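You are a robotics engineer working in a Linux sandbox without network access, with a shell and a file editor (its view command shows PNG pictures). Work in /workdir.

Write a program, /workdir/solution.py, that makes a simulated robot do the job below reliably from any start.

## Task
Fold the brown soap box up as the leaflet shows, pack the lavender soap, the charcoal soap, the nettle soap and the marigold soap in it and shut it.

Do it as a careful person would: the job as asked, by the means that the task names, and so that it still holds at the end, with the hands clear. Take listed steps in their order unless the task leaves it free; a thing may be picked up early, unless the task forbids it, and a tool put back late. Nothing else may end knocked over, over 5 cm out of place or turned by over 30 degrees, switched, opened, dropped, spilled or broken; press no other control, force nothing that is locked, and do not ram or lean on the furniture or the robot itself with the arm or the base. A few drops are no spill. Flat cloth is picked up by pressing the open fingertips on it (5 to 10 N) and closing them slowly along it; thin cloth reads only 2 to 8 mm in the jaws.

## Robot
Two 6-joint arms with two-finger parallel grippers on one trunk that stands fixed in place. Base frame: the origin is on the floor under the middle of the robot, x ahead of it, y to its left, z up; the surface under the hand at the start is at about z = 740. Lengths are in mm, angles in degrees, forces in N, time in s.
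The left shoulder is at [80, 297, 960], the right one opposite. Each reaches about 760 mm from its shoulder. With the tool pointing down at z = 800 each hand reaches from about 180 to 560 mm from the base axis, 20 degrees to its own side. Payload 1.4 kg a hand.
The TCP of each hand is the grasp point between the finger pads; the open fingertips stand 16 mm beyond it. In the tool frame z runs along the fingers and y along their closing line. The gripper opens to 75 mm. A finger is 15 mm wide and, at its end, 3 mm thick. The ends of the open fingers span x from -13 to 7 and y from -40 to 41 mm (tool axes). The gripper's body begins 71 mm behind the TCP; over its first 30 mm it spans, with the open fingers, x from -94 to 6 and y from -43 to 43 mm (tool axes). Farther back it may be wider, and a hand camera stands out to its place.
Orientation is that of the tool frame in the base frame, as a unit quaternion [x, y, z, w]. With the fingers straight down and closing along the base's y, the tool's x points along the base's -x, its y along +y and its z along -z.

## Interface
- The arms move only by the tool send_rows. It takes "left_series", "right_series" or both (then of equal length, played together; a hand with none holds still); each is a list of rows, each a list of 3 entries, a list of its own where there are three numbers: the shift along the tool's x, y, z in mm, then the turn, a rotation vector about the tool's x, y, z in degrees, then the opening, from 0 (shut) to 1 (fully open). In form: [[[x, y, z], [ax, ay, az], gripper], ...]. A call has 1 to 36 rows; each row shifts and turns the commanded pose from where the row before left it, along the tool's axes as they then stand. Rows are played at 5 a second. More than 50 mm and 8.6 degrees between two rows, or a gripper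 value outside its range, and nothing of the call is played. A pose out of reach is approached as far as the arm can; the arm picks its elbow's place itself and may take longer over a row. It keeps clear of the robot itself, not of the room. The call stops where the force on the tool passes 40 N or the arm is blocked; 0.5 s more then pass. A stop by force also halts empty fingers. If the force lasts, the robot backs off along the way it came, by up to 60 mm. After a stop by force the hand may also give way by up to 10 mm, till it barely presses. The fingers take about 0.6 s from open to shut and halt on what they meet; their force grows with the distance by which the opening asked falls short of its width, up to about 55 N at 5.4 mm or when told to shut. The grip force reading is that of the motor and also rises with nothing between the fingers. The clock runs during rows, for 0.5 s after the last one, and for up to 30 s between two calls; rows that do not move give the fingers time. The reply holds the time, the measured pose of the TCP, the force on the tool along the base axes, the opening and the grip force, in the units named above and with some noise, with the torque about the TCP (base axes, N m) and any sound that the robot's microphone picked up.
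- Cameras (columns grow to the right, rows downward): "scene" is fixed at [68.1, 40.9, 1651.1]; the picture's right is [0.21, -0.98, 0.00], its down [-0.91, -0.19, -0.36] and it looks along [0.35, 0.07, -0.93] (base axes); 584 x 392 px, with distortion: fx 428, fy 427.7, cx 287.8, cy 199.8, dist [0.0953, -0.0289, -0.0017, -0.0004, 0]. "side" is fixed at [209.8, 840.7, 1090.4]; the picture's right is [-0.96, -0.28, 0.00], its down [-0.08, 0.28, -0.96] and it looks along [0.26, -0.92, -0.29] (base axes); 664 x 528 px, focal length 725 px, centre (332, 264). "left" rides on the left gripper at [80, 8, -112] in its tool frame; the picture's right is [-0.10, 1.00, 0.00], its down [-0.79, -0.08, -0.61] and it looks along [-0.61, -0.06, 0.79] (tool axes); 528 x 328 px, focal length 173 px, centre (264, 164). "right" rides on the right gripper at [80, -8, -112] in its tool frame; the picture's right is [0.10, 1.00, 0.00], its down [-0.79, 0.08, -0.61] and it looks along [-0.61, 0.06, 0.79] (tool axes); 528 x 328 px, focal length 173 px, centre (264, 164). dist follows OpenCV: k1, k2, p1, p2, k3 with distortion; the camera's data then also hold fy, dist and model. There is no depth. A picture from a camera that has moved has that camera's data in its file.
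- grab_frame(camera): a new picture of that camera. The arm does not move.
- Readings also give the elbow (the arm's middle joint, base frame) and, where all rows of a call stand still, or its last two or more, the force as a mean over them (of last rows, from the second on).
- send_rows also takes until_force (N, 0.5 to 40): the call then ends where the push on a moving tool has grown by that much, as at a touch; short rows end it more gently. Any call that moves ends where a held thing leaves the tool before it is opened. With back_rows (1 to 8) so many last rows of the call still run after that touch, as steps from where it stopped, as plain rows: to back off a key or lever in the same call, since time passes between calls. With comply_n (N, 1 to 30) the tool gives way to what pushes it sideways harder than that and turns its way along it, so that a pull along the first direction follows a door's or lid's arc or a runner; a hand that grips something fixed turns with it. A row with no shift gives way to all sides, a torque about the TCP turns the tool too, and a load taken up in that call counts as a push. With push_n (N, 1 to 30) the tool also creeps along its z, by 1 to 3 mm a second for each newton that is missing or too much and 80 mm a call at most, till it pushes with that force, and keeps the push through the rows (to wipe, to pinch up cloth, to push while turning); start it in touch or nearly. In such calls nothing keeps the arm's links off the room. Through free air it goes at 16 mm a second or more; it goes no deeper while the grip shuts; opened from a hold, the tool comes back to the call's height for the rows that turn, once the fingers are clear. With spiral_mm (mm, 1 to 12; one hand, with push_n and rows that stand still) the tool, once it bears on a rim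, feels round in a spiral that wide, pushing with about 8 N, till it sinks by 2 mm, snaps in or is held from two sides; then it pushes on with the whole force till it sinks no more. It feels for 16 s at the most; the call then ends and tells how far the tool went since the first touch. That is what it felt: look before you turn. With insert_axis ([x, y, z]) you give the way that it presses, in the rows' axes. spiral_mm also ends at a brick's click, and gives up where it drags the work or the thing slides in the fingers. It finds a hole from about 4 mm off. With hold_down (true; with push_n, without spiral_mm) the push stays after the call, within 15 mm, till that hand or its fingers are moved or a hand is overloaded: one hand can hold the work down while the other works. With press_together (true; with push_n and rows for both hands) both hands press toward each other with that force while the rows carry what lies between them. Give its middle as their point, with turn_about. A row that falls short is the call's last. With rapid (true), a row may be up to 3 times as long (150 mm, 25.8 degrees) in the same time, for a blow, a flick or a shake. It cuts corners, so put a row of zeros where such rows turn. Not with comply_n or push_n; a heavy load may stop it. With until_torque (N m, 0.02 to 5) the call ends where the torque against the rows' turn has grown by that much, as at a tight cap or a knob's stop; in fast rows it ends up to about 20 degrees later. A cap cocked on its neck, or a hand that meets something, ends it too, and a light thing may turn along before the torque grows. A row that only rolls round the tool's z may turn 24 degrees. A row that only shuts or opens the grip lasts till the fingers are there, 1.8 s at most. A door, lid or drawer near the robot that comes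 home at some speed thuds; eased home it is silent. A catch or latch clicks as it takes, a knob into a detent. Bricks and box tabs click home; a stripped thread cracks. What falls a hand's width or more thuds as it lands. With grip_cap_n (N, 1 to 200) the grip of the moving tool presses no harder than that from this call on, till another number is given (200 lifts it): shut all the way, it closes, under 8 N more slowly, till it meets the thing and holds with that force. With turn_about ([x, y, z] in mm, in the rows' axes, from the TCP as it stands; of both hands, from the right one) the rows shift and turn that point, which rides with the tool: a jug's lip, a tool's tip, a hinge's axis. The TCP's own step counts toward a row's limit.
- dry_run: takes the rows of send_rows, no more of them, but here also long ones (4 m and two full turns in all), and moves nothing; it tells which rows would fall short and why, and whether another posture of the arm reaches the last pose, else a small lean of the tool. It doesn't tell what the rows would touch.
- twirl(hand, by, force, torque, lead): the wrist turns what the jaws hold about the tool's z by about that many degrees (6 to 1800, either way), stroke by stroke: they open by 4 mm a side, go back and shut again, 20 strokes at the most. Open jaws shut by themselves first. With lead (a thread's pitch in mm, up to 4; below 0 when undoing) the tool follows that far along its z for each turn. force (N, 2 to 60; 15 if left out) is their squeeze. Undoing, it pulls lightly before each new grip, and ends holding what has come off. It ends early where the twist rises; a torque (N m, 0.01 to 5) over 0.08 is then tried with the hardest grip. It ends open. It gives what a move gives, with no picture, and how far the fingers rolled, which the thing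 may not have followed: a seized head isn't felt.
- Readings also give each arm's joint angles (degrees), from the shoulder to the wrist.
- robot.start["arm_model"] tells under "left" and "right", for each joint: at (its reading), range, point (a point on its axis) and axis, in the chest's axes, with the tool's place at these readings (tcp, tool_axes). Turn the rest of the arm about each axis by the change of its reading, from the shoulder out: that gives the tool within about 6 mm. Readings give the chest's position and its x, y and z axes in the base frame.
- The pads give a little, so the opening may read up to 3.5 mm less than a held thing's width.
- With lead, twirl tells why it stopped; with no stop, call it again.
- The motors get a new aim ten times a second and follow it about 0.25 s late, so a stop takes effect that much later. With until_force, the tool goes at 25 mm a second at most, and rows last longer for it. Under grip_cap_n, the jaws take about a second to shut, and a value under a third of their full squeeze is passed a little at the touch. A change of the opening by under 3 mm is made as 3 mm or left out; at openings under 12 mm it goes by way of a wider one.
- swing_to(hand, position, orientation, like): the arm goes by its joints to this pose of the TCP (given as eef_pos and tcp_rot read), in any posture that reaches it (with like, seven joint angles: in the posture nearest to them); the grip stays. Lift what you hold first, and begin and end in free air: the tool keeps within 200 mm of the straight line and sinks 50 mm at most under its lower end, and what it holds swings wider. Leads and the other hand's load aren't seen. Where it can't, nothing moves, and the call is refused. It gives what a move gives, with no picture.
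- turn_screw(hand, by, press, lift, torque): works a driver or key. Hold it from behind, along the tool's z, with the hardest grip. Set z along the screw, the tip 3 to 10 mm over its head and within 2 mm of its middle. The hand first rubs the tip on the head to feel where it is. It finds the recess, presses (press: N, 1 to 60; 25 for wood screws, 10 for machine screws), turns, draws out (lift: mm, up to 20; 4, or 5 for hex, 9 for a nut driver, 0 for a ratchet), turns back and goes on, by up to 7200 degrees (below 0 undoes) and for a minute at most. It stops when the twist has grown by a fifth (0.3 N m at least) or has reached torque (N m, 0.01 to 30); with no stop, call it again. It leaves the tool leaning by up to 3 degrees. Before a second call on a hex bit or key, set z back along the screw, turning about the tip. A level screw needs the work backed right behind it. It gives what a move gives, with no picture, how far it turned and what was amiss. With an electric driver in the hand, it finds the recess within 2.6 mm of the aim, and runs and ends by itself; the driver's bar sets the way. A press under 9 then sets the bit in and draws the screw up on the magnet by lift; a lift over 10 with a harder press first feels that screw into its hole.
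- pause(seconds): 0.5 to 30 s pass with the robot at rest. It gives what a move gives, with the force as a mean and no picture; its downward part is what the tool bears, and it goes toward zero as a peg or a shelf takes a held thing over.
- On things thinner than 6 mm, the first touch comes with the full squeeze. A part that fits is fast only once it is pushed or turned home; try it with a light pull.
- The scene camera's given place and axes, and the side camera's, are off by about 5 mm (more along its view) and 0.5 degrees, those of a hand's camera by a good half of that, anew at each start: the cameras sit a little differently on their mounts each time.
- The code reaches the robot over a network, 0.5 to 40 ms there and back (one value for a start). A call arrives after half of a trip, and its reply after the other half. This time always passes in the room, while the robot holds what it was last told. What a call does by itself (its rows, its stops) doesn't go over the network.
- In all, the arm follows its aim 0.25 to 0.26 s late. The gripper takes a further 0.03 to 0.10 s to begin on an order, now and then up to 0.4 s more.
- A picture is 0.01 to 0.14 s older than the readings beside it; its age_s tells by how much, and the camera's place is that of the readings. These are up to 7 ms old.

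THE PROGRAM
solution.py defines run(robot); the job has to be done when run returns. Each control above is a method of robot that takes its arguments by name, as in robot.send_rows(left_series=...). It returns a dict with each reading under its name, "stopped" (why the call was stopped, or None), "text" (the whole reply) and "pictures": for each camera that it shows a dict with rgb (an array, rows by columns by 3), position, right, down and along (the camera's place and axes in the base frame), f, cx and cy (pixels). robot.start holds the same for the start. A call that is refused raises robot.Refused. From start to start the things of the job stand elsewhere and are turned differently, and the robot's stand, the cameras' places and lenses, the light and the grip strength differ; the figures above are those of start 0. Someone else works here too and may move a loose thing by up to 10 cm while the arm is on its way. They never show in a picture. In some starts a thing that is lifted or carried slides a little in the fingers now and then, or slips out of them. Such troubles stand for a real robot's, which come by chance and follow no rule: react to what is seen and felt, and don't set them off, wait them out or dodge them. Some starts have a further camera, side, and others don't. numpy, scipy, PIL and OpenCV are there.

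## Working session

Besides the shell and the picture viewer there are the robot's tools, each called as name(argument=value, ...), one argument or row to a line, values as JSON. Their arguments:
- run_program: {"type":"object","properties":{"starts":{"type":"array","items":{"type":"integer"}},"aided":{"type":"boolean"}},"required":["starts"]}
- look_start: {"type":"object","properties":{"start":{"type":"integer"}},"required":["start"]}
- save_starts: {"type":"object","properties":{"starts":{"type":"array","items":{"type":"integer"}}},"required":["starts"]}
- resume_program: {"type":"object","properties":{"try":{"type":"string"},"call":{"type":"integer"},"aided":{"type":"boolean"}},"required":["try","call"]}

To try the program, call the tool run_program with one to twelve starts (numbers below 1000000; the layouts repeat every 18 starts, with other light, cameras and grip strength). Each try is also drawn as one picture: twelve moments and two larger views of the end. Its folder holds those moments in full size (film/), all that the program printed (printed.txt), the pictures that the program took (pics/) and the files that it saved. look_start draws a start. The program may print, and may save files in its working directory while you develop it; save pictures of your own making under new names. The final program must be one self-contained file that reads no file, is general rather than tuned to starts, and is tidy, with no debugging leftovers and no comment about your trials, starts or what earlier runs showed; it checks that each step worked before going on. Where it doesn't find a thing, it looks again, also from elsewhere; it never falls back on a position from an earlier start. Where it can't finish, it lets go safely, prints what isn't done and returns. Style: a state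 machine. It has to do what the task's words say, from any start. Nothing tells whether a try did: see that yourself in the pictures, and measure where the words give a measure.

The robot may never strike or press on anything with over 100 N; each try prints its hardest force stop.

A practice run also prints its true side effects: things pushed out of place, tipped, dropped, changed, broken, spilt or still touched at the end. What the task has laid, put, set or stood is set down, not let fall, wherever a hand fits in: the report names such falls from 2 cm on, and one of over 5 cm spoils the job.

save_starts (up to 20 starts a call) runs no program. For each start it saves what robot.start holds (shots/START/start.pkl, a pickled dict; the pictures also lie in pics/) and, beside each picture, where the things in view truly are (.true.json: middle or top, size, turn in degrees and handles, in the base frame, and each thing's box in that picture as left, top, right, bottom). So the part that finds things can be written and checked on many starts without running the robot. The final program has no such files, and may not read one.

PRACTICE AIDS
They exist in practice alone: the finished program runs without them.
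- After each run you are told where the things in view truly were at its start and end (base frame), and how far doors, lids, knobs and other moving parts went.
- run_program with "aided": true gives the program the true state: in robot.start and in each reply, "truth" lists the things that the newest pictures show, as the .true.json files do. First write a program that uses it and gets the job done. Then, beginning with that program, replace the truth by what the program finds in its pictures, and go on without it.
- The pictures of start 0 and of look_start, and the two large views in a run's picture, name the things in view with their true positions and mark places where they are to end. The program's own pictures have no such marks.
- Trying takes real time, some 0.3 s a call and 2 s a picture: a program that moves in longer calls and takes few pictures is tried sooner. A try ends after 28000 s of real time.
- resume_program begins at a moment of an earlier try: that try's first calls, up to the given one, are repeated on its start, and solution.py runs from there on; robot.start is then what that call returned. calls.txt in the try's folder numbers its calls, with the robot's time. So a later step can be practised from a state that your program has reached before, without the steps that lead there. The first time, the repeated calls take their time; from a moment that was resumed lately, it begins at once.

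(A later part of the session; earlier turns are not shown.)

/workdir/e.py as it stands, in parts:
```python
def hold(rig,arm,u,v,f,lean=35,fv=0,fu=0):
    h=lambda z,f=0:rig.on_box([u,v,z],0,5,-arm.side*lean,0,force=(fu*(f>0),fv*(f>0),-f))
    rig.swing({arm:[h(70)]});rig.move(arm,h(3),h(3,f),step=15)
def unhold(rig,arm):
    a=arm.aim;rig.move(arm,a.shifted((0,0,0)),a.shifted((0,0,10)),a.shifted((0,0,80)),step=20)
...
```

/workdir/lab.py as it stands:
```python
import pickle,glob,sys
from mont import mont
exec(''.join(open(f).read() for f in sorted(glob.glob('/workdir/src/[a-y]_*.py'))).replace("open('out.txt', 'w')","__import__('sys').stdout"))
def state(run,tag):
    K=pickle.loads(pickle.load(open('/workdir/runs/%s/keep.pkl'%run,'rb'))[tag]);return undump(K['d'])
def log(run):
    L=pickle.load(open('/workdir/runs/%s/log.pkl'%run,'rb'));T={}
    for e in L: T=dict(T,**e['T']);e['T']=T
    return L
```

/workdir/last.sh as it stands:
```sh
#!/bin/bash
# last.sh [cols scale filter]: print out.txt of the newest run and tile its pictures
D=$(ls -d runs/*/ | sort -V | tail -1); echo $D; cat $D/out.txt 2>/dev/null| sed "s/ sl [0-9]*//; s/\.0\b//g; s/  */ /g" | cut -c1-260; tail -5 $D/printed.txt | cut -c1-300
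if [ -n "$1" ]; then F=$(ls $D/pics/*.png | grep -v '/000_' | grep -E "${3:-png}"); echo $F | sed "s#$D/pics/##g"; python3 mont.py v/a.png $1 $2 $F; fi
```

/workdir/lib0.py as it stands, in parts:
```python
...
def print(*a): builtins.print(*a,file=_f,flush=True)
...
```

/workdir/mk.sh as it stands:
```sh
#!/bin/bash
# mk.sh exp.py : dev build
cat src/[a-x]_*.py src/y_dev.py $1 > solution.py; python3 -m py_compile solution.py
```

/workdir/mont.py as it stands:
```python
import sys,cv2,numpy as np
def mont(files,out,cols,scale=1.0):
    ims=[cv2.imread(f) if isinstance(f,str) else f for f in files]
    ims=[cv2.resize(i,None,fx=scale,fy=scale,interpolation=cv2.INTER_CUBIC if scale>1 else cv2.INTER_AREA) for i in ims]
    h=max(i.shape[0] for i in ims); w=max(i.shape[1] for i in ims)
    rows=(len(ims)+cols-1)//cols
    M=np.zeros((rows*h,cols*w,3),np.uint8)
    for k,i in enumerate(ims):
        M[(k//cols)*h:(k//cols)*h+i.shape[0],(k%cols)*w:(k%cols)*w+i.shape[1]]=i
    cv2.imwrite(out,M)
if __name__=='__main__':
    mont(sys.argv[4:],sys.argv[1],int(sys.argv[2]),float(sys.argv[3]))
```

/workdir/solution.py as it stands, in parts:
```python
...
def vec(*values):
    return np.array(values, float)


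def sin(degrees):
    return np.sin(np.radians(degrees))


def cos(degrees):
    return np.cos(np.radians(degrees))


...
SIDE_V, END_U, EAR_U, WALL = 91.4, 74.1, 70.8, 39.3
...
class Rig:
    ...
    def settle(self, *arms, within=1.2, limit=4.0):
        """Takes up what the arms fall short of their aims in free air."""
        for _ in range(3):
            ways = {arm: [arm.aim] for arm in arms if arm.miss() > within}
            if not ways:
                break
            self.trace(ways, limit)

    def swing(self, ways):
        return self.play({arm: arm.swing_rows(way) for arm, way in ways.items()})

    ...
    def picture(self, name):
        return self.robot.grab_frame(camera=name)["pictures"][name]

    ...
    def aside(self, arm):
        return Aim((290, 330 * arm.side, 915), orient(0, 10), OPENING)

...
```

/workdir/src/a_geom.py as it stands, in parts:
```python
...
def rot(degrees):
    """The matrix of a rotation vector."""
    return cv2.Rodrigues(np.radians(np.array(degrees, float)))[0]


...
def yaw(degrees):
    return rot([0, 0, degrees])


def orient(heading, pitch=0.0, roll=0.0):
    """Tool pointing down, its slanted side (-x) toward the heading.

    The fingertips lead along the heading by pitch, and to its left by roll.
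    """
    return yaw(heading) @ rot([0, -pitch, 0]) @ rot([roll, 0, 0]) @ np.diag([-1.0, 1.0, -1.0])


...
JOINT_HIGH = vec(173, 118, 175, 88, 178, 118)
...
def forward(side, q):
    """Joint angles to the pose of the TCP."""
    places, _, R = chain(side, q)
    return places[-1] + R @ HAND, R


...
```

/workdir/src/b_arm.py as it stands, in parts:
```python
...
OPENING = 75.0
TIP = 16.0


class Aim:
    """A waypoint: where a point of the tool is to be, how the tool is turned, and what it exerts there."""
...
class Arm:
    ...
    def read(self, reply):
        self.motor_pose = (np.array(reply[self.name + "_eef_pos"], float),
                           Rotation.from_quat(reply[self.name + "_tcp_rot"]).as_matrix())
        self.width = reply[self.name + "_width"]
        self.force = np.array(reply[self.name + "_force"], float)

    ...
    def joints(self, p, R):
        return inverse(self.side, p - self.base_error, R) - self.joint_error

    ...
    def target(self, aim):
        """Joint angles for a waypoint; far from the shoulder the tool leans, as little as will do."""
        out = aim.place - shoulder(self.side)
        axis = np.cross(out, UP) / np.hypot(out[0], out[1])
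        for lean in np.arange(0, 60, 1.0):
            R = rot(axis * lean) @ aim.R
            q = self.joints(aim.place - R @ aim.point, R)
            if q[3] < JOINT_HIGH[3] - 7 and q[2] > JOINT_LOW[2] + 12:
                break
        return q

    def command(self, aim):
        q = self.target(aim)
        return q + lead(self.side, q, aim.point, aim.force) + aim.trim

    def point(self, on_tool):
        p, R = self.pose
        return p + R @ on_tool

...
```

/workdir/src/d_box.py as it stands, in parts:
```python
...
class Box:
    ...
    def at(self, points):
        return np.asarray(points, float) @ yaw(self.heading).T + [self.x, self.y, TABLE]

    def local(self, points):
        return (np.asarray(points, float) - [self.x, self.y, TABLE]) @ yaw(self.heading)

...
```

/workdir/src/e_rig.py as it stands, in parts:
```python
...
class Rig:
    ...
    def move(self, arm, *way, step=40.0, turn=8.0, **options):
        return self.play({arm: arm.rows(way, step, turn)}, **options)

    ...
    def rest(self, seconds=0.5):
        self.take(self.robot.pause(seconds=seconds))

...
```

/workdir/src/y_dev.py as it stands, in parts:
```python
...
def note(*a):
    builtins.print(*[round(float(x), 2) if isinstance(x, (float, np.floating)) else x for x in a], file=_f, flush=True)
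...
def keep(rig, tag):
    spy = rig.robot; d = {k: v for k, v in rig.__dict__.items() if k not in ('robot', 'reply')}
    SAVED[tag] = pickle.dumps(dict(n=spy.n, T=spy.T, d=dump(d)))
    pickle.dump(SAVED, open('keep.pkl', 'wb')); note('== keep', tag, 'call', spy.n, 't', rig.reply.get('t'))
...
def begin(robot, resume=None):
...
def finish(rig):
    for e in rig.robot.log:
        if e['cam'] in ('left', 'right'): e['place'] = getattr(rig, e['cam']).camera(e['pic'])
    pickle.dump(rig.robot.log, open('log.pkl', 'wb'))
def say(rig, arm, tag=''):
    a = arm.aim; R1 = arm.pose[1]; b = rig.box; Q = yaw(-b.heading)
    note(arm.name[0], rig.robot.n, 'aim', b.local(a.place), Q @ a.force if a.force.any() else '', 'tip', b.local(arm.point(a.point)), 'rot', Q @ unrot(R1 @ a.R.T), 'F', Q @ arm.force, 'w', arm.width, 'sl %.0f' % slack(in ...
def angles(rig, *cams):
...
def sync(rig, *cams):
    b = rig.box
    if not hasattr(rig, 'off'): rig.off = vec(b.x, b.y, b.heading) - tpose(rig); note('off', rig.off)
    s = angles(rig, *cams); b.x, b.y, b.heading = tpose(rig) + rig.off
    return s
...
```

```bash
cd /workdir && ./last.sh
```

```text
runs/043_start9/
[FW=50 IW=3 LBE=90 LFE=86 LS=89 RBE=92 RFE=86 RS=89 WT=50 box=391,9,741/2/0]
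r 287 aim [-103.9 -40. 64.1] tip [-99. -32.6 67.9] rot [ 1.4 -1.3 0.3] F [-0.4 -0.1 0.8] w 0 
r 289 aim [-74.6 -40. 63.3] [ 1.6 -0. -2.3] tip [-73. -38.4 62.5] rot [ 0.6 -0.4 -0.2] F [-5.5 -4.5 2.2] w 0 [FW=66 IW=4 LFE=87 LS=88 RFE=87 RS=88 WT=60]
r 291 aim [-56.5 -40. 58.9] [ 1.7 -0. -3.6] tip [-57.9 -38.9 57.8] rot [-0.1 0.4 0.3] F [-3.7 -1.4 1.2] w 0 [FW=79 LFE=88 RFE=88 WT=67]
r 293 aim [-46.8 -40. 52.3] [ 1.4 -0. -4.3] tip [-48.3 -39.5 52. ] rot [ 0. 0.2 -0.4] F [-3.5 -2. 2.1] w 10 [FW=86 IW=6 LFE=89 RFE=89 WT=74]
r 295 aim [-44.2 -40. 45.1] [ 1.1 -0. -4.7] tip [-40.5 -39.9 45.2] rot [-0.1 -0.8 0.3] F [-5. -4.3 2.2] w 40 [FW=90 IW=7 LFE=90 RFE=90 WT=81]
r 297 aim [-86. -40. 38.] [ 0. 0. -7.] tip [-81.7 -38.8 36.1] rot [-0.3 -0.8 0.3] F [-1.7 -3. 5. ] w 40 [IW=10 LS=89 RS=89 WT=92]
r 299 aim [-76.5 -40. 32.4] [ 1. -0. -10.] tip [-75.1 -40.3 33.2] rot [-0.4 -0.6 0.2] F [-2.9 -2. 8.3] w 30.5 [FW=91 IW=12 LS=90 RS=90 WT=97]
r 301 aim [-76.5 -40. 29.4] [ 1. -0. -13.] tip [-75.9 -40.5 27.6] rot [-0.9 -0.3 0. ] F [-0.9 -0.6 9.6] w 30 [IW=22 WT=98]
r 303 aim [-76.5 -40. 23.7] [ 1. -0. -13.] tip [-75.9 -40.6 23.4] rot [-0.6 -0. 0.4] F [-0.7 0.1 11.3] w 24.2 [IW=39]
== keep plunge call 304 t 346.1
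r 306 aim [-81. -40. 26.] [ 0. 0. -5.] tip [-79.7 -41.3 25.6] rot [-1. -1.1 0. ] F [-7.5 -4.8 3.6] w 25.5 [IW=55]
r 308 aim [-81. -40. 24.] [ 0. 0. -2.] tip [-71.8 -41.9 25.6] rot [-0.8 -2.3 -0.1] F [1.3 2.7 1.4] w 12 [IW=111 WT=69 box=393,8,741/3/0]
r 310 aim [-76. -40. 23.] [ 0. 0. -2.] tip [-70.7 -41. 26. ] rot [-0.6 -1.1 -0.1] F [2.9 1.6 3.1] w 9.8 [IW=120 WT=59]
r 312 aim [-71. -40. 22.] [ 0. 0. -2.] tip [-69.4 -40.9 25.5] rot [-0.4 0. 0.2] F [4.1 1.5 3.4] w 8.2 []
r 314 aim [-69. -40. 22.] [ 0. 0. -2.] tip [-68.5 -40.8 25.9] rot [-0.3 0.7 0.6] F [7.9 4.4 2.9] w 9.2 [FW=90 IW=121 WT=54]
r 316 aim [-78. -40. 22.] tip [-74.9 -41. 25.4] rot [-0.4 -1. 0.4] F [-1.8 -1. 0.3] w 12.2 [FW=89 IW=100 WT=70]
rest [FW=52 IW=65 LFE=86 LS=89 RFE=86 RS=89 WT=57]
== keep roll call 320 t 354.9
```

```bash
cd /workdir
cat > e9.py <<'E'

def run(robot):
    rig=begin(robot,('043_start9','plunge'));L,R=rig.arms;W=rig.on_box;b=rig.box
    A=R;s=-1;v0=-40
    def p(z,gap,down=0,inward=0,near=-76.5,lean=0):
        return W([near,v0,z],-s*90,8,-s*lean,gap,(0,-s*gap/2,TIP),(inward,0,-down))
    rig.move(A,p(26,24,5,0,-81,18));say(rig,A,angles(rig,A.name))
    rig.move(A,p(24,0,2,0,-76,18),p(24,0,2,0,-74,18));say(rig,A,angles(rig,A.name))
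    rig.move(A,p(23,0,2,0,-71,4));say(rig,A,angles(rig,A.name))
    rig.move(A,p(23,0,2,0,-71,4),p(23,0,2,0,-71,4),grip_cap_n=14);say(rig,A,angles(rig,A.name));note(rig.reply['right_grasp_force'])
    for f in (12,20,28):
        rig.move(A,p(20,0,f,0,-71,4));say(rig,A,angles(rig,A.name))
    rig.move(A,p(18,0,0,0,-71,0),p(18,30,0,0,-84),p(18,30,0,0,-84),p(80,30,0,0,-84),step=15,grip_cap_n=200);note('rest',sync(rig,A.name,'side'))
    rig.rest();keep(rig,'roll')
    finish(rig)
E
cat x1.py e9.py > e.py; ./mk.sh e.py
```

```text
(no output)
```

resume_program(
  try="043_start9",
  call=304,
  aided=true,
)

```text
start 9: the program ran to its end; ended at 358 s after 18 calls; force stops 0; side effects: soap box is still touched; picture: runs/044_start9/film.png
truly, at the start (base frame, mm): brown soap box middle [374.0, 34.0, 741.0], turned -86.0 degrees; lavender soap middle [606.0, 240.0, 752.0], turned -57.0 degrees; brown soap box inside top [376.0, 34.0, 743.0], turned -86.0 degrees; charcoal soap middle [328.0, 259.0, 752.0], turned 31.0 degrees; nettle soap middle [359.0, -174.0, 752.0], turned 147.0 degrees; marigold soap middle [561.0, -206.0, 752.0], turned 85.0 degrees; brown soap box right front ear middle [287.0, -84.0, 741.0], turned to 0.0 degrees (shut 90.0, open 0.0); brown soap box right side middle [382.0, -77.0, 741.0], turned to 0.0 degrees (shut 90.0, open 0.0); brown soap box left front ear middle [271.0, 138.0, 741.0], turned to 0.0 degrees (shut 90.0, open 0.0); brown soap box front wall middle [280.0, 27.0, 741.0], turned to -0.0 degrees (shut 90.0, open 0.0); brown soap box wall top middle [258.0, 25.0, 741.0], turned to -0.0 degrees (shut 90.0, open 0.0); brown soap box left side middle [366.0, 145.0, 741.0], turned to 0.0 degrees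 (shut 90.0, open 0.0); brown soap box inner wall middle [235.0, 24.0, 741.0], turned to -0.0 degrees (shut 90.0, open 0.0); brown soap box right back ear middle [475.0, -70.0, 741.0], turned to 0.0 degrees (shut 90.0, open 0.0); brown soap box back wall middle [467.0, 41.0, 741.0], turned to -0.0 degrees (shut 90.0, open 0.0); brown soap box left back ear middle [459.0, 151.0, 741.0], turned to 0.0 degrees (shut 90.0, open 0.0)
truly, at the end (base frame, mm): brown soap box middle [394.0, 8.0, 741.0], turned -87.0 degrees; lavender soap middle [606.0, 240.0, 752.0], turned -57.0 degrees; brown soap box inside top [396.0, 8.0, 743.0], turned -87.0 degrees; charcoal soap middle [328.0, 259.0, 752.0], turned 31.0 degrees; nettle soap middle [359.0, -174.0, 752.0], turned 147.0 degrees; marigold soap middle [561.0, -206.0, 752.0], turned 85.0 degrees; brown soap box left side middle [389.0, 99.0, 761.0], turned to 90.0 degrees (shut 90.0, open 0.0); brown soap box left back ear middle [461.0, 80.0, 761.0], turned to 90.4 degrees (shut 90.0, open 0.0); brown soap box wall top middle [323.0, 4.0, 781.0], turned to 78.7 degrees (shut 90.0, open 0.0); brown soap box right front ear middle [327.0, -63.0, 761.0], turned to 89.5 degrees (shut 90.0, open 0.0); brown soap box inner wall middle [327.0, 4.0, 763.0], turned to 100.1 degrees (shut 90.0, open 0.0); brown soap box front wall middle [320.0, 4.0, 761.0], turned to 89.4 degrees (shut 90.0, open 0.0); brown soap box left front ear middle [320.0, 71.0, 761.0], turned to 89.5 degrees (shut 90.0, open 0.0); brown soap box back wall middle [488.0, 12.0, 741.0], turned to 0.1 degrees (shut 90.0, open 0.0); brown soap box right side middle [399.0, -84.0, 761.0], turned to 89.9 degrees (shut 90.0, open 0.0); brown soap box right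 back ear middle [467.0, -58.0, 761.0], turned to 91.7 degrees (shut 90.0, open 0.0)
truly, parts that move: brown soap box right front ear turns from 90 (shut) to 0 (open) degrees: 0 at the start, 0 to 90 on the way, 89.5 at the end; brown soap box right side turns from 90 (shut) to 0 (open) degrees: 0 at the start, 0 to 90.1 on the way, 89.9 at the end; brown soap box left front ear turns from 90 (shut) to 0 (open) degrees: 0 at the start, 0 to 90 on the way, 89.5 at the end; brown soap box front wall turns from 90 (shut) to 0 (open) degrees: -0 at the start, -0 to 90.7 on the way, 89.4 at the end; brown soap box wall top turns from 90 (shut) to 0 (open) degrees: -0 at the start, -0 to 98.4 on the way, 78.7 at the end; brown soap box left side turns from 90 (shut) to 0 (open) degrees: 0 at the start, 0 to 90.1 on the way, 90 at the end; brown soap box inner wall turns from 90 (shut) to 0 (open) degrees: -0 at the start, -0 to 120.7 on the way, 100.1 at the end; brown soap box right back ear turns from 90 (shut) to 0 (open) degrees: 0 at the start, 0 to 91.9 on the way, 91.7 at the end
```

```bash
cd /workdir && ./last.sh
```

```text
runs/044_start9/
r 306 aim [-81. -40. 26.] [ 0. 0. -5.] tip [-79.9 -40.9 25.6] rot [-1. -1.1 0. ] F [-7.8 -5.1 4.1] w 25.5 [FW=91 IW=55 LBE=90 LFE=90 LS=90 RBE=92 RFE=90 RS=90 WT=98 box=391,9,741/2/0]
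r 308 aim [-74. -40. 24.] [ 0. 0. -2.] tip [-70.3 -42.5 26.1] rot [-1.3 -1.6 0.2] F [1.6 0.6 1.4] w 12.2 [IW=112 WT=68 box=394,8,742/3/0]
r 310 aim [-71. -40. 23.] [ 0. 0. -2.] tip [-68.8 -42.2 26.4] rot [-1. -0.5 0.2] F [-0.3 0.8 2.7] w 8.5 [IW=121 WT=58 box=394,8,741/3/0]
r 312 aim [-71. -40. 23.] [ 0. 0. -2.] tip [-68.7 -42.3 26.3] rot [-1. -0.4 0.2] F [0.5 0.2 2.8] w 9 [IW=120 WT=60]
15.7
r 314 aim [-71. -40. 20.] [ 0. 0. -12.] tip [-69. -42.9 24.5] rot [-1. -0.4 0.2] F [-1.4 -1.1 12.4] w 9 [IW=119 WT=61]
r 316 aim [-71. -40. 20.] [ 0. 0. -20.] tip [-68.8 -43.3 22.4] rot [-0.9 -0.4 0.2] F [ 1.3 1.4 20.6] w 9.5 [IW=106 WT=74]
 ! 317 None ['heard: click, click']
r 318 aim [-71. -40. 20.] [ 0. 0. -28.] tip [-70.2 -43.1 13.3] rot [-1.4 -0.1 0.6] F [-0.8 0.7 21.5] w 10 [IW=99 WT=81]
rest [FW=89 IW=100 WT=79]
== keep roll call 322 t 357.7
```

```bash
cd /workdir
sed -n '/^def roll/,/^def run/p' runs/043_start9/solution.py | tail -32 | head -31 > x3.py
cat > e9.py <<'E'

def seat(rig,A):
    W=rig.on_box
    p=lambda z,f=0:W([-END_U+3.4,A.side*20,z],0,0,0,0,force=(0,0,-f))
    rig.swing({A:[p(80)]});rig.move(A,p(50));rig.settle(A);rig.move(A,p(42,4),p(41,20),step=10);say(rig,A,angles(rig,A.name))
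    rig.move(A,p(42),p(80));note('rest',sync(rig,A.name))
def lid_up(rig,A,H):
    W=rig.on_box;s=A.side
    hold(rig,H,20,-s*30,18,30,fv=s*3)
    def p(th,v,N=0,T=0,z=0,r=100):
        a=vec(cos(th),0,sin(th));n=vec(-sin(th),0,cos(th))
        return W(vec(END_U,s*v,z)+r*a,0,10,-s*3,50,(0,s*25,TIP),T*n-N*vec(0,s,0))
    rig.swing({A:[p(0,127,z=70)]})
    rig.move(A,p(0,127,z=15),p(0,125,T=-3),step=12);say(rig,A,'down')
    rig.move(A,p(0,118,7,-3),step=14);say(rig,A,'push')
    rig.move(A,p(2,118,7,1),p(12,118,7,3),step=10);say(rig,A,angles(rig,A.name))
    rig.move(A,p(24,117,7,4),p(36,116,7,4),p(46,116,6,3),step=10);say(rig,A,angles(rig,A.name))
    rig.move(A,p(25,117,4,1),p(20,132),step=15);note('rest',sync(rig,A.name,'side'))
    def c(th,v,T=0,r=100,under=8,roll=40):
        a=vec(cos(th),0,sin(th));n=vec(-sin(th),0,cos(th))
        return W(vec(END_U,s*v,0)+r*a-under*n,0,15,-s*roll,0,force=T*n)
    rig.move(A,c(12,140),c(12,105),step=15);say(rig,A,angles(rig,A.name))
    for th in (30,50,70,85,95):
        rig.move(A,c(th,100,2),step=15);say(rig,A,angles(rig,A.name))
    rig.picture('side')
    rig.move(A,c(70,100),c(45,100),c(40,150),step=15);note('rest',sync(rig,A.name,'side'))
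def run(robot):
    rig=begin(robot,('044_start9','roll'));L,R=rig.arms;W=rig.on_box;b=rig.box
    unhold(rig,L);rig.swing({L:[rig.aside(L)]})
    seat(rig,R);rig.swing({R:[rig.aside(R)]})
    rig.rest();keep(rig,'seat')
    lid_up(rig,R,L)
    rig.rest();keep(rig,'lid')
    finish(rig)
E
cat x1.py e9.py > e.py; ./mk.sh e.py
```

```text
(no output)
```

resume_program(
  try="044_start9",
  call=322,
  aided=true,
)

```text
start 9: the program ran to its end; ended at 404 s after 42 calls; force stops 0; side effects: soap box is still touched; picture: runs/045_start9/film.png
truly, at the start (base frame, mm): brown soap box middle [374.0, 34.0, 741.0], turned -86.0 degrees; lavender soap middle [606.0, 240.0, 752.0], turned -57.0 degrees; brown soap box inside top [376.0, 34.0, 743.0], turned -86.0 degrees; charcoal soap middle [328.0, 259.0, 752.0], turned 31.0 degrees; nettle soap middle [359.0, -174.0, 752.0], turned 147.0 degrees; marigold soap middle [561.0, -206.0, 752.0], turned 85.0 degrees; brown soap box right front ear middle [287.0, -84.0, 741.0], turned to 0.0 degrees (shut 90.0, open 0.0); brown soap box right side middle [382.0, -77.0, 741.0], turned to 0.0 degrees (shut 90.0, open 0.0); brown soap box left front ear middle [271.0, 138.0, 741.0], turned to 0.0 degrees (shut 90.0, open 0.0); brown soap box front wall middle [280.0, 27.0, 741.0], turned to -0.0 degrees (shut 90.0, open 0.0); brown soap box wall top middle [258.0, 25.0, 741.0], turned to -0.0 degrees (shut 90.0, open 0.0); brown soap box left side middle [366.0, 145.0, 741.0], turned to 0.0 degrees (shut 90.0, open 0.0); brown soap box inner wall middle [235.0, 24.0, 741.0], turned to -0.0 degrees (shut 90.0, open 0.0); brown soap box right back ear middle [475.0, -70.0, 741.0], turned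 to 0.0 degrees (shut 90.0, open 0.0); brown soap box back wall middle [467.0, 41.0, 741.0], turned to -0.0 degrees (shut 90.0, open 0.0); brown soap box left back ear middle [459.0, 151.0, 741.0], turned to 0.0 degrees (shut 90.0, open 0.0)
truly, at the end (base frame, mm): brown soap box middle [394.0, 6.0, 741.0], turned -87.0 degrees; lavender soap middle [606.0, 240.0, 752.0], turned -57.0 degrees; brown soap box inside top [396.0, 6.0, 743.0], turned -87.0 degrees; charcoal soap middle [328.0, 259.0, 752.0], turned 31.0 degrees; nettle soap middle [359.0, -174.0, 752.0], turned 147.0 degrees; marigold soap middle [561.0, -206.0, 752.0], turned 85.0 degrees; brown soap box left side middle [390.0, 98.0, 761.0], turned to 89.9 degrees (shut 90.0, open 0.0); brown soap box left back ear middle [461.0, 79.0, 761.0], turned to 90.4 degrees (shut 90.0, open 0.0); brown soap box back wall middle [488.0, 11.0, 741.0], turned to 0.1 degrees (shut 90.0, open 0.0); brown soap box right lid wing middle [584.0, -86.0, 742.0], turned to 0.1 degrees (shut 90.0, open 0.0); brown soap box left front ear middle [320.0, 70.0, 761.0], turned to 89.5 degrees (shut 90.0, open 0.0); brown soap box inner wall middle [327.0, 3.0, 762.0], turned to 91.6 degrees (shut 90.0, open 0.0); brown soap box wall top middle [323.0, 3.0, 781.0], turned to 87.4 degrees (shut 90.0, open 0.0); brown soap box front wall middle [320.0, 2.0, 761.0], turned to 89.2 degrees (shut 90.0, open 0.0); brown soap box right back ear middle [468.0, -59.0, 761.0], turned to 91.7 degrees (shut 90.0, open 0.0); brown soap box right side middle [399.0, -85.0, 761.0], turned to 89.9 degrees (shut 90.0, open 0.0)
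truly, parts that move: brown soap box right front ear turns from 90 (shut) to 0 (open) degrees: 0 at the start, 0 to 0 on the way, 0 at the end; brown soap box right side turns from 90 (shut) to 0 (open) degrees: 0 at the start, 0 to 90.1 on the way, 89.9 at the end; brown soap box left front ear turns from 90 (shut) to 0 (open) degrees: 0 at the start, 0 to 90 on the way, 89.5 at the end; brown soap box front wall turns from 90 (shut) to 0 (open) degrees: -0 at the start, -0 to 90.7 on the way, 89.2 at the end; brown soap box wall top turns from 90 (shut) to 0 (open) degrees: -0 at the start, -0 to 98.4 on the way, 87.4 at the end; brown soap box left side turns from 90 (shut) to 0 (open) degrees: 0 at the start, 0 to 90.1 on the way, 89.9 at the end; brown soap box inner wall turns from 90 (shut) to 0 (open) degrees: -0 at the start, -0 to 120.7 on the way, 91.6 at the end; brown soap box right back ear turns from 90 (shut) to 0 (open) degrees: 0 at the start, 0 to 91.9 on the way, 91.7 at the end
```

```bash
cd /workdir && ./last.sh
```

```text
runs/045_start9/
r 331 aim [-70.7 -20. 41. ] [ 0. 0. -20.] tip [-68.9 -18.8 40.6] rot [-0.1 -0.4 0.3] F [ 1.1 0.3 20. ] w 0 [FW=90 IW=92 LBE=90 LFE=90 LS=90 RBE=92 RS=90 WT=87 box=394,8,741/3/0]
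rest [FW=89]
== keep seat call 335 t 374.9
r 339 aim [ 174.1 -125. 0. ] [ 0. 0. -3.] tip [ 178.1 -118.6 6.2] rot [ 2.8 -5.4 0.2] F [9.6 3.3 1.5] w 49.8 down
r 340 aim [ 174.1 -118. 0. ] [-0. 7. -3.] tip [177. -76.8 7.7] rot [ 7.9 -7.2 2.4] F [7.6 1.6 0.8] w 49.8 push
r 342 aim [ 171.9 -118. 20.8] [-0.6 7. 2.9] tip [177.6 -58.9 42.1] rot [10.9 -8.8 3.2] F [-9.9 -5. -1.3] w 49.8 [box=394,7,741/3/0]
r 344 aim [ 143.6 -116. 71.9] [-2.2 6. 2.1] tip [136.3 -67.1 83. ] rot [ 8.5 -1.7 2.6] F [ 7.2 2.9 -0.8] w 49.8 []
rest []
r 349 aim [ 173.6 -105. 13. ] tip [178.8 -97.5 22.2] rot [ 1.4 -1.2 0.5] F [-4.9 0.6 0.4] w 0 []
r 351 aim [ 164.7 -100. 43.1] [-1. 0. 1.7] tip [168.7 -88.9 55. ] rot [ 2.1 -1. 0.6] F [-6.6 -0.6 0.7] w 0 []
r 353 aim [ 144.5 -100. 71.5] [-1.5 0. 1.3] tip [141.8 -90. 78.4] rot [2.2 0.6 0.8] F [ 7.8 -0.2 -0.1] w 0 []
r 355 aim [ 115.8 -100. 91.2] [-1.9 0. 0.7] tip [109.6 -91.6 94. ] rot [1.9 1.7 0.8] F [-8.9 -0.7 0.6] w 0 [box=394,6,741/3/0]
r 357 aim [ 90.8 -100. 98.9] [-2. 0. 0.2] tip [ 82.9 -92.9 99.1] rot [1.7 2.1 0.9] F [ 6.5 0.3 -1.4] w 0 []
r 359 aim [ 73.4 -100. 100.3] [-2. 0. -0.2] tip [ 64.2 -92.4 98.3] rot [1.4 2. 1.1] F [ 8.6 -0.7 -2.2] w 0 []
rest []
== keep lid call 364 t 404.1
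```

```bash
cd /workdir
python3 - <<'E'
s=open('/workdir/e9.py').read()
s=s.replace("""    rig.move(A,p(0,127,z=15),p(0,125,T=-3),step=12);say(rig,A,'down')
    rig.move(A,p(0,118,7,-3),step=14);say(rig,A,'push')
""","""    rig.move(A,p(0,127,z=12));rig.settle(A,within=2);say(rig,A)
    for f in (4,7,10,13):
        rig.move(A,p(0,127,T=-f));say(rig,A,'down')
        if rig.box.local(A.point(A.aim.point))[2]<1:break
    rig.move(A,p(0,118,8,-f),step=14);say(rig,A,'push')
""")
s=s.replace("""    rig=begin(robot,('044_start9','roll'));L,R=rig.arms;W=rig.on_box;b=rig.box
    unhold(rig,L);rig.swing({L:[rig.aside(L)]})
    seat(rig,R);rig.swing({R:[rig.aside(R)]})
    rig.rest();keep(rig,'seat')
""","""    rig=begin(robot,('045_start9','seat'));L,R=rig.arms;W=rig.on_box;b=rig.box
""")
open('/workdir/e9.py','w').write(s)
E
cat x1.py e9.py > e.py; ./mk.sh e.py
```

```text
(no output)
```

resume_program(
  try="045_start9",
  call=335,
  aided=true,
)

```text
start 9: the program ran to its end; ended at 407 s after 33 calls; force stops 1, the hardest at 40 N; side effects: none; picture: runs/046_start9/film.png
truly, at the start (base frame, mm): brown soap box middle [374.0, 34.0, 741.0], turned -86.0 degrees; lavender soap middle [606.0, 240.0, 752.0], turned -57.0 degrees; brown soap box inside top [376.0, 34.0, 743.0], turned -86.0 degrees; charcoal soap middle [328.0, 259.0, 752.0], turned 31.0 degrees; nettle soap middle [359.0, -174.0, 752.0], turned 147.0 degrees; marigold soap middle [561.0, -206.0, 752.0], turned 85.0 degrees; brown soap box right front ear middle [287.0, -84.0, 741.0], turned to 0.0 degrees (shut 90.0, open 0.0); brown soap box right side middle [382.0, -77.0, 741.0], turned to 0.0 degrees (shut 90.0, open 0.0); brown soap box left front ear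 middle [271.0, 138.0, 741.0], turned to 0.0 degrees (shut 90.0, open 0.0); brown soap box front wall middle [280.0, 27.0, 741.0], turned to -0.0 degrees (shut 90.0, open 0.0); brown soap box wall top middle [258.0, 25.0, 741.0], turned to -0.0 degrees (shut 90.0, open 0.0); brown soap box left side middle [366.0, 145.0, 741.0], turned to 0.0 degrees (shut 90.0, open 0.0); brown soap box inner wall middle [235.0, 24.0, 741.0], turned to -0.0 degrees (shut 90.0, open 0.0); brown soap box right back ear middle [475.0, -70.0, 741.0], turned to 0.0 degrees (shut 90.0, open 0.0); brown soap box back wall middle [467.0, 41.0, 741.0], turned to -0.0 degrees (shut 90.0, open 0.0); brown soap box left back ear middle [459.0, 151.0, 741.0], turned to 0.0 degrees (shut 90.0, open 0.0)
truly, at the end (base frame, mm): brown soap box middle [378.0, 30.0, 742.0], turned -77.0 degrees; lavender soap middle [606.0, 240.0, 752.0], turned -57.0 degrees; brown soap box inside top [380.0, 31.0, 743.0], turned -77.0 degrees; charcoal soap middle [328.0, 259.0, 752.0], turned 31.0 degrees; nettle soap middle [359.0, -174.0, 752.0], turned 147.0 degrees; marigold soap middle [561.0, -206.0, 752.0], turned 85.0 degrees; brown soap box back wall middle [470.0, 51.0, 742.0], turned to 0.0 degrees (shut 90.0, open 0.0); brown soap box left back ear middle [432.0, 114.0, 761.0], turned to 90.3 degrees (shut 90.0, open 0.0); brown soap box right back ear middle [462.0, -22.0, 761.0], turned to 91.7 degrees (shut 90.0, open 0.0); brown soap box left side middle [358.0, 120.0, 761.0], turned to 90.0 degrees (shut 90.0, open 0.0); brown soap box right lid wing middle [581.0, -28.0, 742.0], turned to 0.0 degrees (shut 90.0, open 0.0); brown soap box inner wall middle [313.0, 16.0, 762.0], turned to 91.5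 degrees (shut 90.0, open 0.0); brown soap box right side middle [399.0, -59.0, 761.0], turned to 89.9 degrees (shut 90.0, open 0.0); brown soap box wall top middle [309.0, 15.0, 781.0], turned to 87.4 degrees (shut 90.0, open 0.0); brown soap box front wall middle [306.0, 14.0, 761.0], turned to 89.2 degrees (shut 90.0, open 0.0); brown soap box left front ear middle [294.0, 81.0, 761.0], turned to 89.5 degrees (shut 90.0, open 0.0)
truly, parts that move: brown soap box right front ear turns from 90 (shut) to 0 (open) degrees: 0 at the start, 0 to 0 on the way, 0 at the end; brown soap box right side turns from 90 (shut) to 0 (open) degrees: 0 at the start, 0 to 89.9 on the way, 89.9 at the end; brown soap box left front ear turns from 90 (shut) to 0 (open) degrees: 0 at the start, 0 to 89.9 on the way, 89.5 at the end; brown soap box front wall turns from 90 (shut) to 0 (open) degrees: -0 at the start, -0 to 90.5 on the way, 89.2 at the end; brown soap box wall top turns from 90 (shut) to 0 (open) degrees: -0 at the start, -0 to 87.4 on the way, 87.4 at the end; brown soap box left side turns from 90 (shut) to 0 (open) degrees: 0 at the start, 0 to 90 on the way, 90 at the end; brown soap box inner wall turns from 90 (shut) to 0 (open) degrees: -0 at the start, -0 to 100.1 on the way, 91.5 at the end; brown soap box right back ear turns from 90 (shut) to 0 (open) degrees: 0 at the start, 0 to 91.7 on the way, 91.7 at the end
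```

```bash
cd /workdir && ./last.sh
```

```text
runs/046_start9/
r 340 aim [ 174.1 -127. 12. ] tip [ 175. -126.2 11.1] rot [ 1.6 -4.9 -0.2] F [ 9.3 2.5 -1.6] w 49.8 
 ! 341 stopped in row 1 (right hand): the force on the tool passed its limit at 40 N (the readings are from after the stop); the commanded pose is now the measured one ['stops so far: 1, the hardest at 40 N', 'stopped in row 1 (right hand): the force on the to
r 341 aim [ 168.3 -100.6 21.6] tip [ 168.3 -100.6 21.6] rot [0. 0. 0.] F [ 1.6 0.4 -0.7] w 49.8 down
 ! 342 None ['stops so far: 1, the hardest at 40 N']
r 342 aim [ 174.1 -127. 0. ] [ 0. 0. -7.] tip [ 172.3 -127. 1.3] rot [ 1.7 -4.4 0. ] F [-10.9 -3.6 9.3] w 49.5 down
 ! 343 None ['stops so far: 1, the hardest at 40 N']
r 343 aim [ 174.1 -127. 0. ] [ 0. 0. -10.] tip [ 172.1 -126.7 0.7] rot [ 1.8 -4.2 0.1] F [-10. -3.6 11.4] w 49.5 down
 ! 344 None ['stops so far: 1, the hardest at 40 N']
r 344 aim [ 174.1 -118. 0. ] [ -0. 8. -10.] tip [ 170.3 -119.3 1. ] rot [ 2.2 -4.6 0.6] F [-10.6 -11.7 11.2] w 50.2 push
 ! 345 None ['stops so far: 1, the hardest at 40 N']
r 346 aim [ 171.9 -118. 20.8] [-0.6 7. 2.9] tip [175. -66. 34.] rot [ 9.7 -7.6 3.1] F [ 3.6 1.3 -0.9] w 49.8 [FW=89 IW=92 LBE=90 LS=90 RBE=92 RS=90 WT=87 box=380,29,742/12/0]
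 ! 347 None ['stops so far: 1, the hardest at 40 N']
r 348 aim [ 143.6 -116. 71.9] [-2.2 6. 2.1] tip [131.2 -71.9 81.2] rot [ 7.3 -0.6 2.4] F [-10.9 -4.7 -0.5] w 49.8 [LFE=90]
 ! 349 None ['stops so far: 1, the hardest at 40 N']
rest []
 ! 352 None ['stops so far: 1, the hardest at 40 N']
r 353 aim [ 173.6 -105. 13. ] tip [ 171.2 -103.7 9. ] rot [ 1.1 -2.3 0.4] F [ 1.1 -0.3 -0.1] w 0 [BW=0 box=378,30,742/13/0]
 ! 354 None ['stops so far: 1, the hardest at 40 N']
r 355 aim [ 164.7 -100. 43.1] [-1. -0. 1.7] tip [162.5 -94.7 42.7] rot [ 1.5 -0. 0.5] F [ 1.3 -0.6 -0.9] w 0 []
 ! 356 None ['stops so far: 1, the hardest at 40 N']
r 357 aim [ 144.5 -100. 71.5] [-1.5 0. 1.3] tip [138. -95.9 70.5] rot [1. 2.4 0.3] F [15.5 0.7 -1.9] w 0 []
 ! 358 None ['stops so far: 1, the hardest at 40 N']
r 359 aim [ 115.8 -100. 91.2] [-1.9 -0. 0.7] tip [103.9 -95.5 87.3] rot [0.7 3.2 0.5] F [ 7.7 -0.4 -0.1] w 0 []
 ! 360 None ['stops so far: 1, the hardest at 40 N']
r 361 aim [ 90.8 -100. 98.9] [-2. -0. 0.2] tip [ 76.2 -96.6 92.8] rot [0.4 3.6 0.7] F [-9. -1.1 -0.3] w 0 []
 ! 362 None ['stops so far: 1, the hardest at 40 N']
r 363 aim [ 73.4 -100. 100.3] [-2. -0. -0.2] tip [ 60.1 -98.2 92. ] rot [0.4 3.6 0.6] F [ 5. 0.8 -0.7] w 0 []
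 ! 365 None ['stops so far: 1, the hardest at 40 N']
rest []
 ! 368 None ['stops so far: 1, the hardest at 40 N']
== keep lid call 368 t 407.4
```

```bash
cd /workdir && grep "! 341" runs/046_start9/out.txt; grep "! 295" runs/041_start9/out.txt; tail -32 runs/046_start9/calls.txt | head -12; cat > t1.py <<'E'
from lab import *
S=state('045_start9','seat');L,R=S['arms'];b=S['box'];s=-1
def W(place,heading=0,pitch=0,roll=0,gap=None,point=(0,0,TIP),force=(0,0,0)): return Aim(b.at(place),orient(b.heading+heading,pitch,roll),gap,point,yaw(b.heading)@force)
def p(th,v,N=0,T=0,z=0,r=100):
    a=vec(cos(th),0,sin(th));n=vec(-sin(th),0,cos(th))
    return W(vec(END_U,s*v,z)+r*a,0,10,-s*3,50,(0,s*25,TIP),T*n-N*vec(0,s,0))
for a in (p(0,127,z=70),p(0,127,z=12),p(0,127,T=-4),p(0,127,T=-7),p(0,118,8,-10)):
    print(R.target(a),R.command(a),forward(-1,R.command(a))[0])
E
python3 t1.py
```

```text
   ! 341 stopped in row 1 (right hand): the force on the tool passed its limit at 40 N (the readings are from after the stop); the commanded pose is now the measured one ['stops so far: 1, the hardest at 40 N', 'stopped in row 1 (right hand): the force on the tool passed its limit at 40 N (the readings are from after the stop); the commanded pose is now the measured one']
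   ! 295 stopped in row 4 (left hand): the force on the tool passed its limit at 40 N (the readings are from after the stop); the commanded pose is now the measured one ['stops so far: 1, the hardest at 40 N', 'stopped in row 4 (left hand): the force on the tool passed its limit at 40 N (the readings are from after the stop); the commanded pose is now the measured one']
337 379.6 s send_rows
338 382.2 s send_rows
339 383.1 s send_rows
340 384.0 s send_rows
341 384.9 s send_rows
342 385.9 s send_rows
343 386.7 s send_rows
344 388.4 s send_rows
345 390.9 s send_rows
346 390.9 s grab_frame
347 393.1 s send_rows
348 393.2 s grab_frame
[21.8 67.9 33.7 60.1 90.7 21.4] [21.8 67.9 33.7 60.1 90.7 21.4] [568.2 -81.6 827.2]
[21.8 74.5 33.6 55.7 90.7 21.4] [21.8 74.5 33.6 55.7 90.7 21.4] [568.9 -81.3 768.9]
[21.8 75.2 34.9 53.7 90.7 21.4] [21.8 76.8 35.7 54.1 90.5 21.5] [557.9 -85.1 738.6]
[21.8 75.2 34.9 53.7 90.7 21.4] [21.8 78.  36.3 54.5 90.3 21.5] [549.1 -88.2 725.3]
[22.7 74.3 36.8 51.7 90.8 22.3] [25.7 77.8 38.3 49.4 83.2 24.3] [534.6 -29.5 722.5]
```

```bash
cd /workdir
python3 - <<'E'
s=open('/workdir/src/b_arm.py').read()
old=s[s.index("        for lean in np.arange(0, 60, 1.0):"):s.index("    def command(self, aim):")]
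new='''
        def leaning(lean):
            R = rot(axis * lean) @ aim.R
            q = self.joints(aim.place - R @ aim.point, R)
            return q, q[3] < JOINT_HIGH[3] - 7 and q[2] > ELBOW_BEND

        low = next((lean for lean in range(0, 70, 4) if leaning(lean)[1]), 70) - 4
        if low < 0:
            return leaning(0)[0]
        for step in (2, 1, 0.5, 0.25, 0.125):
            low += step * (not leaning(low + step)[1])
        return leaning(low + 0.125)[0]

'''
s=s.replace(old,new).replace("TIP = 16.0\n","TIP = 16.0\nELBOW_BEND = 50.0  # with a straighter elbow the force readings are poor\n")
open('/workdir/src/b_arm.py','w').write(s)
s=open('/workdir/e9.py').read()
s=s.replace("    hold(rig,H,20,-s*30,18,30,fv=s*3)\n","""    h=lambda z,f=0:W([25,-s*30,z],s*90,0,0,0,force=(0,s*f/8,-f))
    rig.swing({H:[h(90)]});rig.move(H,h(3),h(3,27),step=12)
""")
s=s.replace("rig.move(A,p(0,127,T=-f));","rig.move(A,p(0,127,T=-f),step=8);")
s=s.replace("p(0,118,8,-f)","p(0,118,7,-f/2)").replace("p(2,118,7,1),p(12,118,7,3)","p(2,118,6,1),p(12,118,6,3)").replace("p(24,117,7,4),p(36,116,7,4)","p(24,117,6,4),p(36,116,6,4)")
open('/workdir/e9.py','w').write(s)
E
cat x1.py e9.py > e.py; ./mk.sh e.py
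```

```text
(no output)
```

resume_program(
  try="045_start9",
  call=335,
  aided=true,
)

```text
start 9: the program ran to its end; ended at 407 s after 35 calls; force stops 0; side effects: soap box is still touched; picture: runs/047_start9/film.png
truly, at the start (base frame, mm): brown soap box middle [374.0, 34.0, 741.0], turned -86.0 degrees; lavender soap middle [606.0, 240.0, 752.0], turned -57.0 degrees; brown soap box inside top [376.0, 34.0, 743.0], turned -86.0 degrees; charcoal soap middle [328.0, 259.0, 752.0], turned 31.0 degrees; nettle soap middle [359.0, -174.0, 752.0], turned 147.0 degrees; marigold soap middle [561.0, -206.0, 752.0], turned 85.0 degrees; brown soap box right front ear middle [287.0, -84.0, 741.0], turned to 0.0 degrees (shut 90.0, open 0.0); brown soap box right side middle [382.0, -77.0, 741.0], turned to 0.0 degrees (shut 90.0, open 0.0); brown soap box left front ear middle [271.0, 138.0, 741.0], turned to 0.0 degrees (shut 90.0, open 0.0); brown soap box front wall middle [280.0, 27.0, 741.0], turned to -0.0 degrees (shut 90.0, open 0.0); brown soap box wall top middle [258.0, 25.0, 741.0], turned to -0.0 degrees (shut 90.0, open 0.0); brown soap box left side middle [366.0, 145.0, 741.0], turned to 0.0 degrees (shut 90.0, open 0.0); brown soap box inner wall middle [235.0, 24.0, 741.0], turned to -0.0 degrees (shut 90.0, open 0.0); brown soap box right back ear middle [475.0, -70.0, 741.0], turned to 0.0 degrees (shut 90.0, open 0.0); brown soap box back wall middle [467.0, 41.0, 741.0], turned to -0.0 degrees (shut 90.0, open 0.0); brown soap box left back ear middle [459.0, 151.0, 741.0], turned to 0.0 degrees (shut 90.0, open 0.0)
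truly, at the end (base frame, mm): brown soap box middle [394.0, 7.0, 741.0], turned -87.0 degrees; lavender soap middle [606.0, 240.0, 752.0], turned -57.0 degrees; brown soap box inside top [396.0, 7.0, 743.0], turned -87.0 degrees; charcoal soap middle [328.0, 259.0, 752.0], turned 31.0 degrees; nettle soap middle [359.0, -174.0, 752.0], turned 147.0 degrees; marigold soap middle [561.0, -206.0, 752.0], turned 85.0 degrees; brown soap box left back ear middle [461.0, 80.0, 761.0], turned to 90.4 degrees (shut 90.0, open 0.0); brown soap box left side middle [389.0, 99.0, 761.0], turned to 89.9 degrees (shut 90.0, open 0.0); brown soap box back wall middle [488.0, 12.0, 742.0], turned to 0.4 degrees (shut 90.0, open 0.0); brown soap box right lid wing middle [585.0, -84.0, 742.0], turned to -0.3 degrees (shut 90.0, open 0.0); brown soap box wall top middle [324.0, 3.0, 781.0], turned to 87.4 degrees (shut 90.0, open 0.0); brown soap box front wall middle [320.0, 3.0, 761.0], turned to 89.2 degrees (shut 90.0, open 0.0); brown soap box right back ear middle [468.0, -58.0, 761.0], turned to 91.7 degrees (shut 90.0, open 0.0); brown soap box right side middle [400.0, -84.0, 761.0], turned to 89.9 degrees (shut 90.0, open 0.0); brown soap box lid middle [576.0, 17.0, 742.0], turned to -0.3 degrees (shut 90.0, open 0.0); brown soap box left lid wing middle [573.0, 119.0, 742.0], turned to 0.4 degrees (shut 90.0, open 0.0)
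truly, parts that move: brown soap box right front ear turns from 90 (shut) to 0 (open) degrees: 0 at the start, 0 to 0 on the way, 0 at the end; brown soap box right side turns from 90 (shut) to 0 (open) degrees: 0 at the start, 0 to 89.9 on the way, 89.9 at the end; brown soap box left front ear turns from 90 (shut) to 0 (open) degrees: 0 at the start, 0 to 0 on the way, 0 at the end; brown soap box front wall turns from 90 (shut) to 0 (open) degrees: -0 at the start, -0 to 89.2 on the way, 89.2 at the end; brown soap box wall top turns from 90 (shut) to 0 (open) degrees: -0 at the start, -0 to 87.4 on the way, 87.4 at the end; brown soap box left side turns from 90 (shut) to 0 (open) degrees: 0 at the start, 0 to 90 on the way, 89.9 at the end; brown soap box inner wall turns from 90 (shut) to 0 (open) degrees: -0 at the start, -0 to 91.6 on the way, 91.6 at the end; brown soap box right back ear turns from 90 (shut) to 0 (open) degrees: 0 at the start, 0 to 91.7 on the way, 91.7 at the end
```

```bash
cd /workdir && ./last.sh
```

```text
runs/047_start9/
r 342 aim [ 174.1 -127. 12. ] tip [ 173. -127.7 7.4] rot [ 2.6 -8.3 -0.2] F [-7. -2.3 0. ] w 49.8 
 ! 343 None ['right hand out of reach, approached as far as the arm can: row 4 (row 4: the arm would meet the other arm; short by 7 mm and 1 degrees)']
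r 343 aim [ 167.8 -101.8 21.1] tip [ 167.8 -101.8 21.1] rot [0. 0. 0.] F [-3.3 -1.9 2.5] w 49.8 down
r 344 aim [ 174.1 -127. 0. ] [ 0. 0. -7.] tip [ 172.5 -125.7 1.1] rot [ 2.8 -8. -0.1] F [-9.1 -3.4 9.5] w 49.5 down
r 345 aim [ 174.1 -127. 0. ] [ 0. 0. -10.] tip [ 172.4 -125.3 0.9] rot [ 2.9 -8.1 0.1] F [ 3.5 0.6 11.6] w 49.5 down
 ! 346 None ['right hand out of reach, approached as far as the arm can: row 2 (row 2: the arm would meet the other arm; short by 12 mm and 2 degrees)']
r 346 aim [166.2 -99.4 18.3] tip [166.2 -99.4 18.3] rot [0. 0. 0.] F [-9.6 -5.1 11.9] w 49.8 push
 ! 347 None ['right hand out of reach, approached as far as the arm can: row 1 (row 1: the arm would meet the other arm; short by 8 mm and 2 degrees)']
r 348 aim [166.4 -99.6 18.5] tip [166.4 -99.6 18.5] rot [0. 0. 0.] F [-3.8 -2.5 12.3] w 49.8 [FW=89 LBE=90 LS=90 RBE=92 RS=90 WT=87 box=394,7,741/3/0]
 ! 349 None ['right hand out of reach, approached as far as the arm can: row 1 (row 1: the arm would meet the other arm; short by 9 mm and 1 degrees)']
r 350 aim [166.5 -99.6 18.5] tip [166.5 -99.6 18.5] rot [0. 0. 0.] F [-2.9 -2.3 11.8] w 49.8 []
 ! 351 None ['right hand out of reach, approached as far as the arm can: row 1 (row 1: the arm would meet the other arm; short by 13 mm and 1 degrees)']
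rest []
r 355 aim [ 173.6 -105. 13. ] tip [ 170.8 -119.8 2.9] rot [ 2.1 1.3 -1.2] F [-1.4 -5.8 9.1] w 0 [RLW=-0]
r 357 aim [ 164.7 -100. 43.1] [-1. 0. 1.7] tip [ 153.1 -116.1 5.8] rot [-0.5 3.4 -1.1] F [ 4.2 -3.1 -0.1] w 0 []
r 359 aim [ 144.5 -100. 71.5] [-1.5 0. 1.3] tip [110.7 -98.9 27.2] rot [0. 8.6 0.6] F [ 6.5 0.2 -0.3] w 0 []
r 361 aim [ 115.8 -100. 91.2] [-1.9 0. 0.7] tip [ 80.8 -98.2 47.9] rot [-0.1 9.9 0.8] F [-6.5 -0.6 1.9] w 0 []
r 363 aim [ 90.8 -100. 98.9] [-2. 0. 0.2] tip [ 54.3 -99.3 57.2] rot [-0.1 10.3 0.9] F [ 4.5 -0.9 -0.4] w 0 []
r 365 aim [ 73.4 -100. 100.3] [-2. 0. -0.2] tip [ 35.6 -101.6 59.6] rot [-0.5 10.6 1. ] F [ 6. 0.2 -1.3] w 0 [IW=92]
rest []
== keep lid call 370 t 406.8
```

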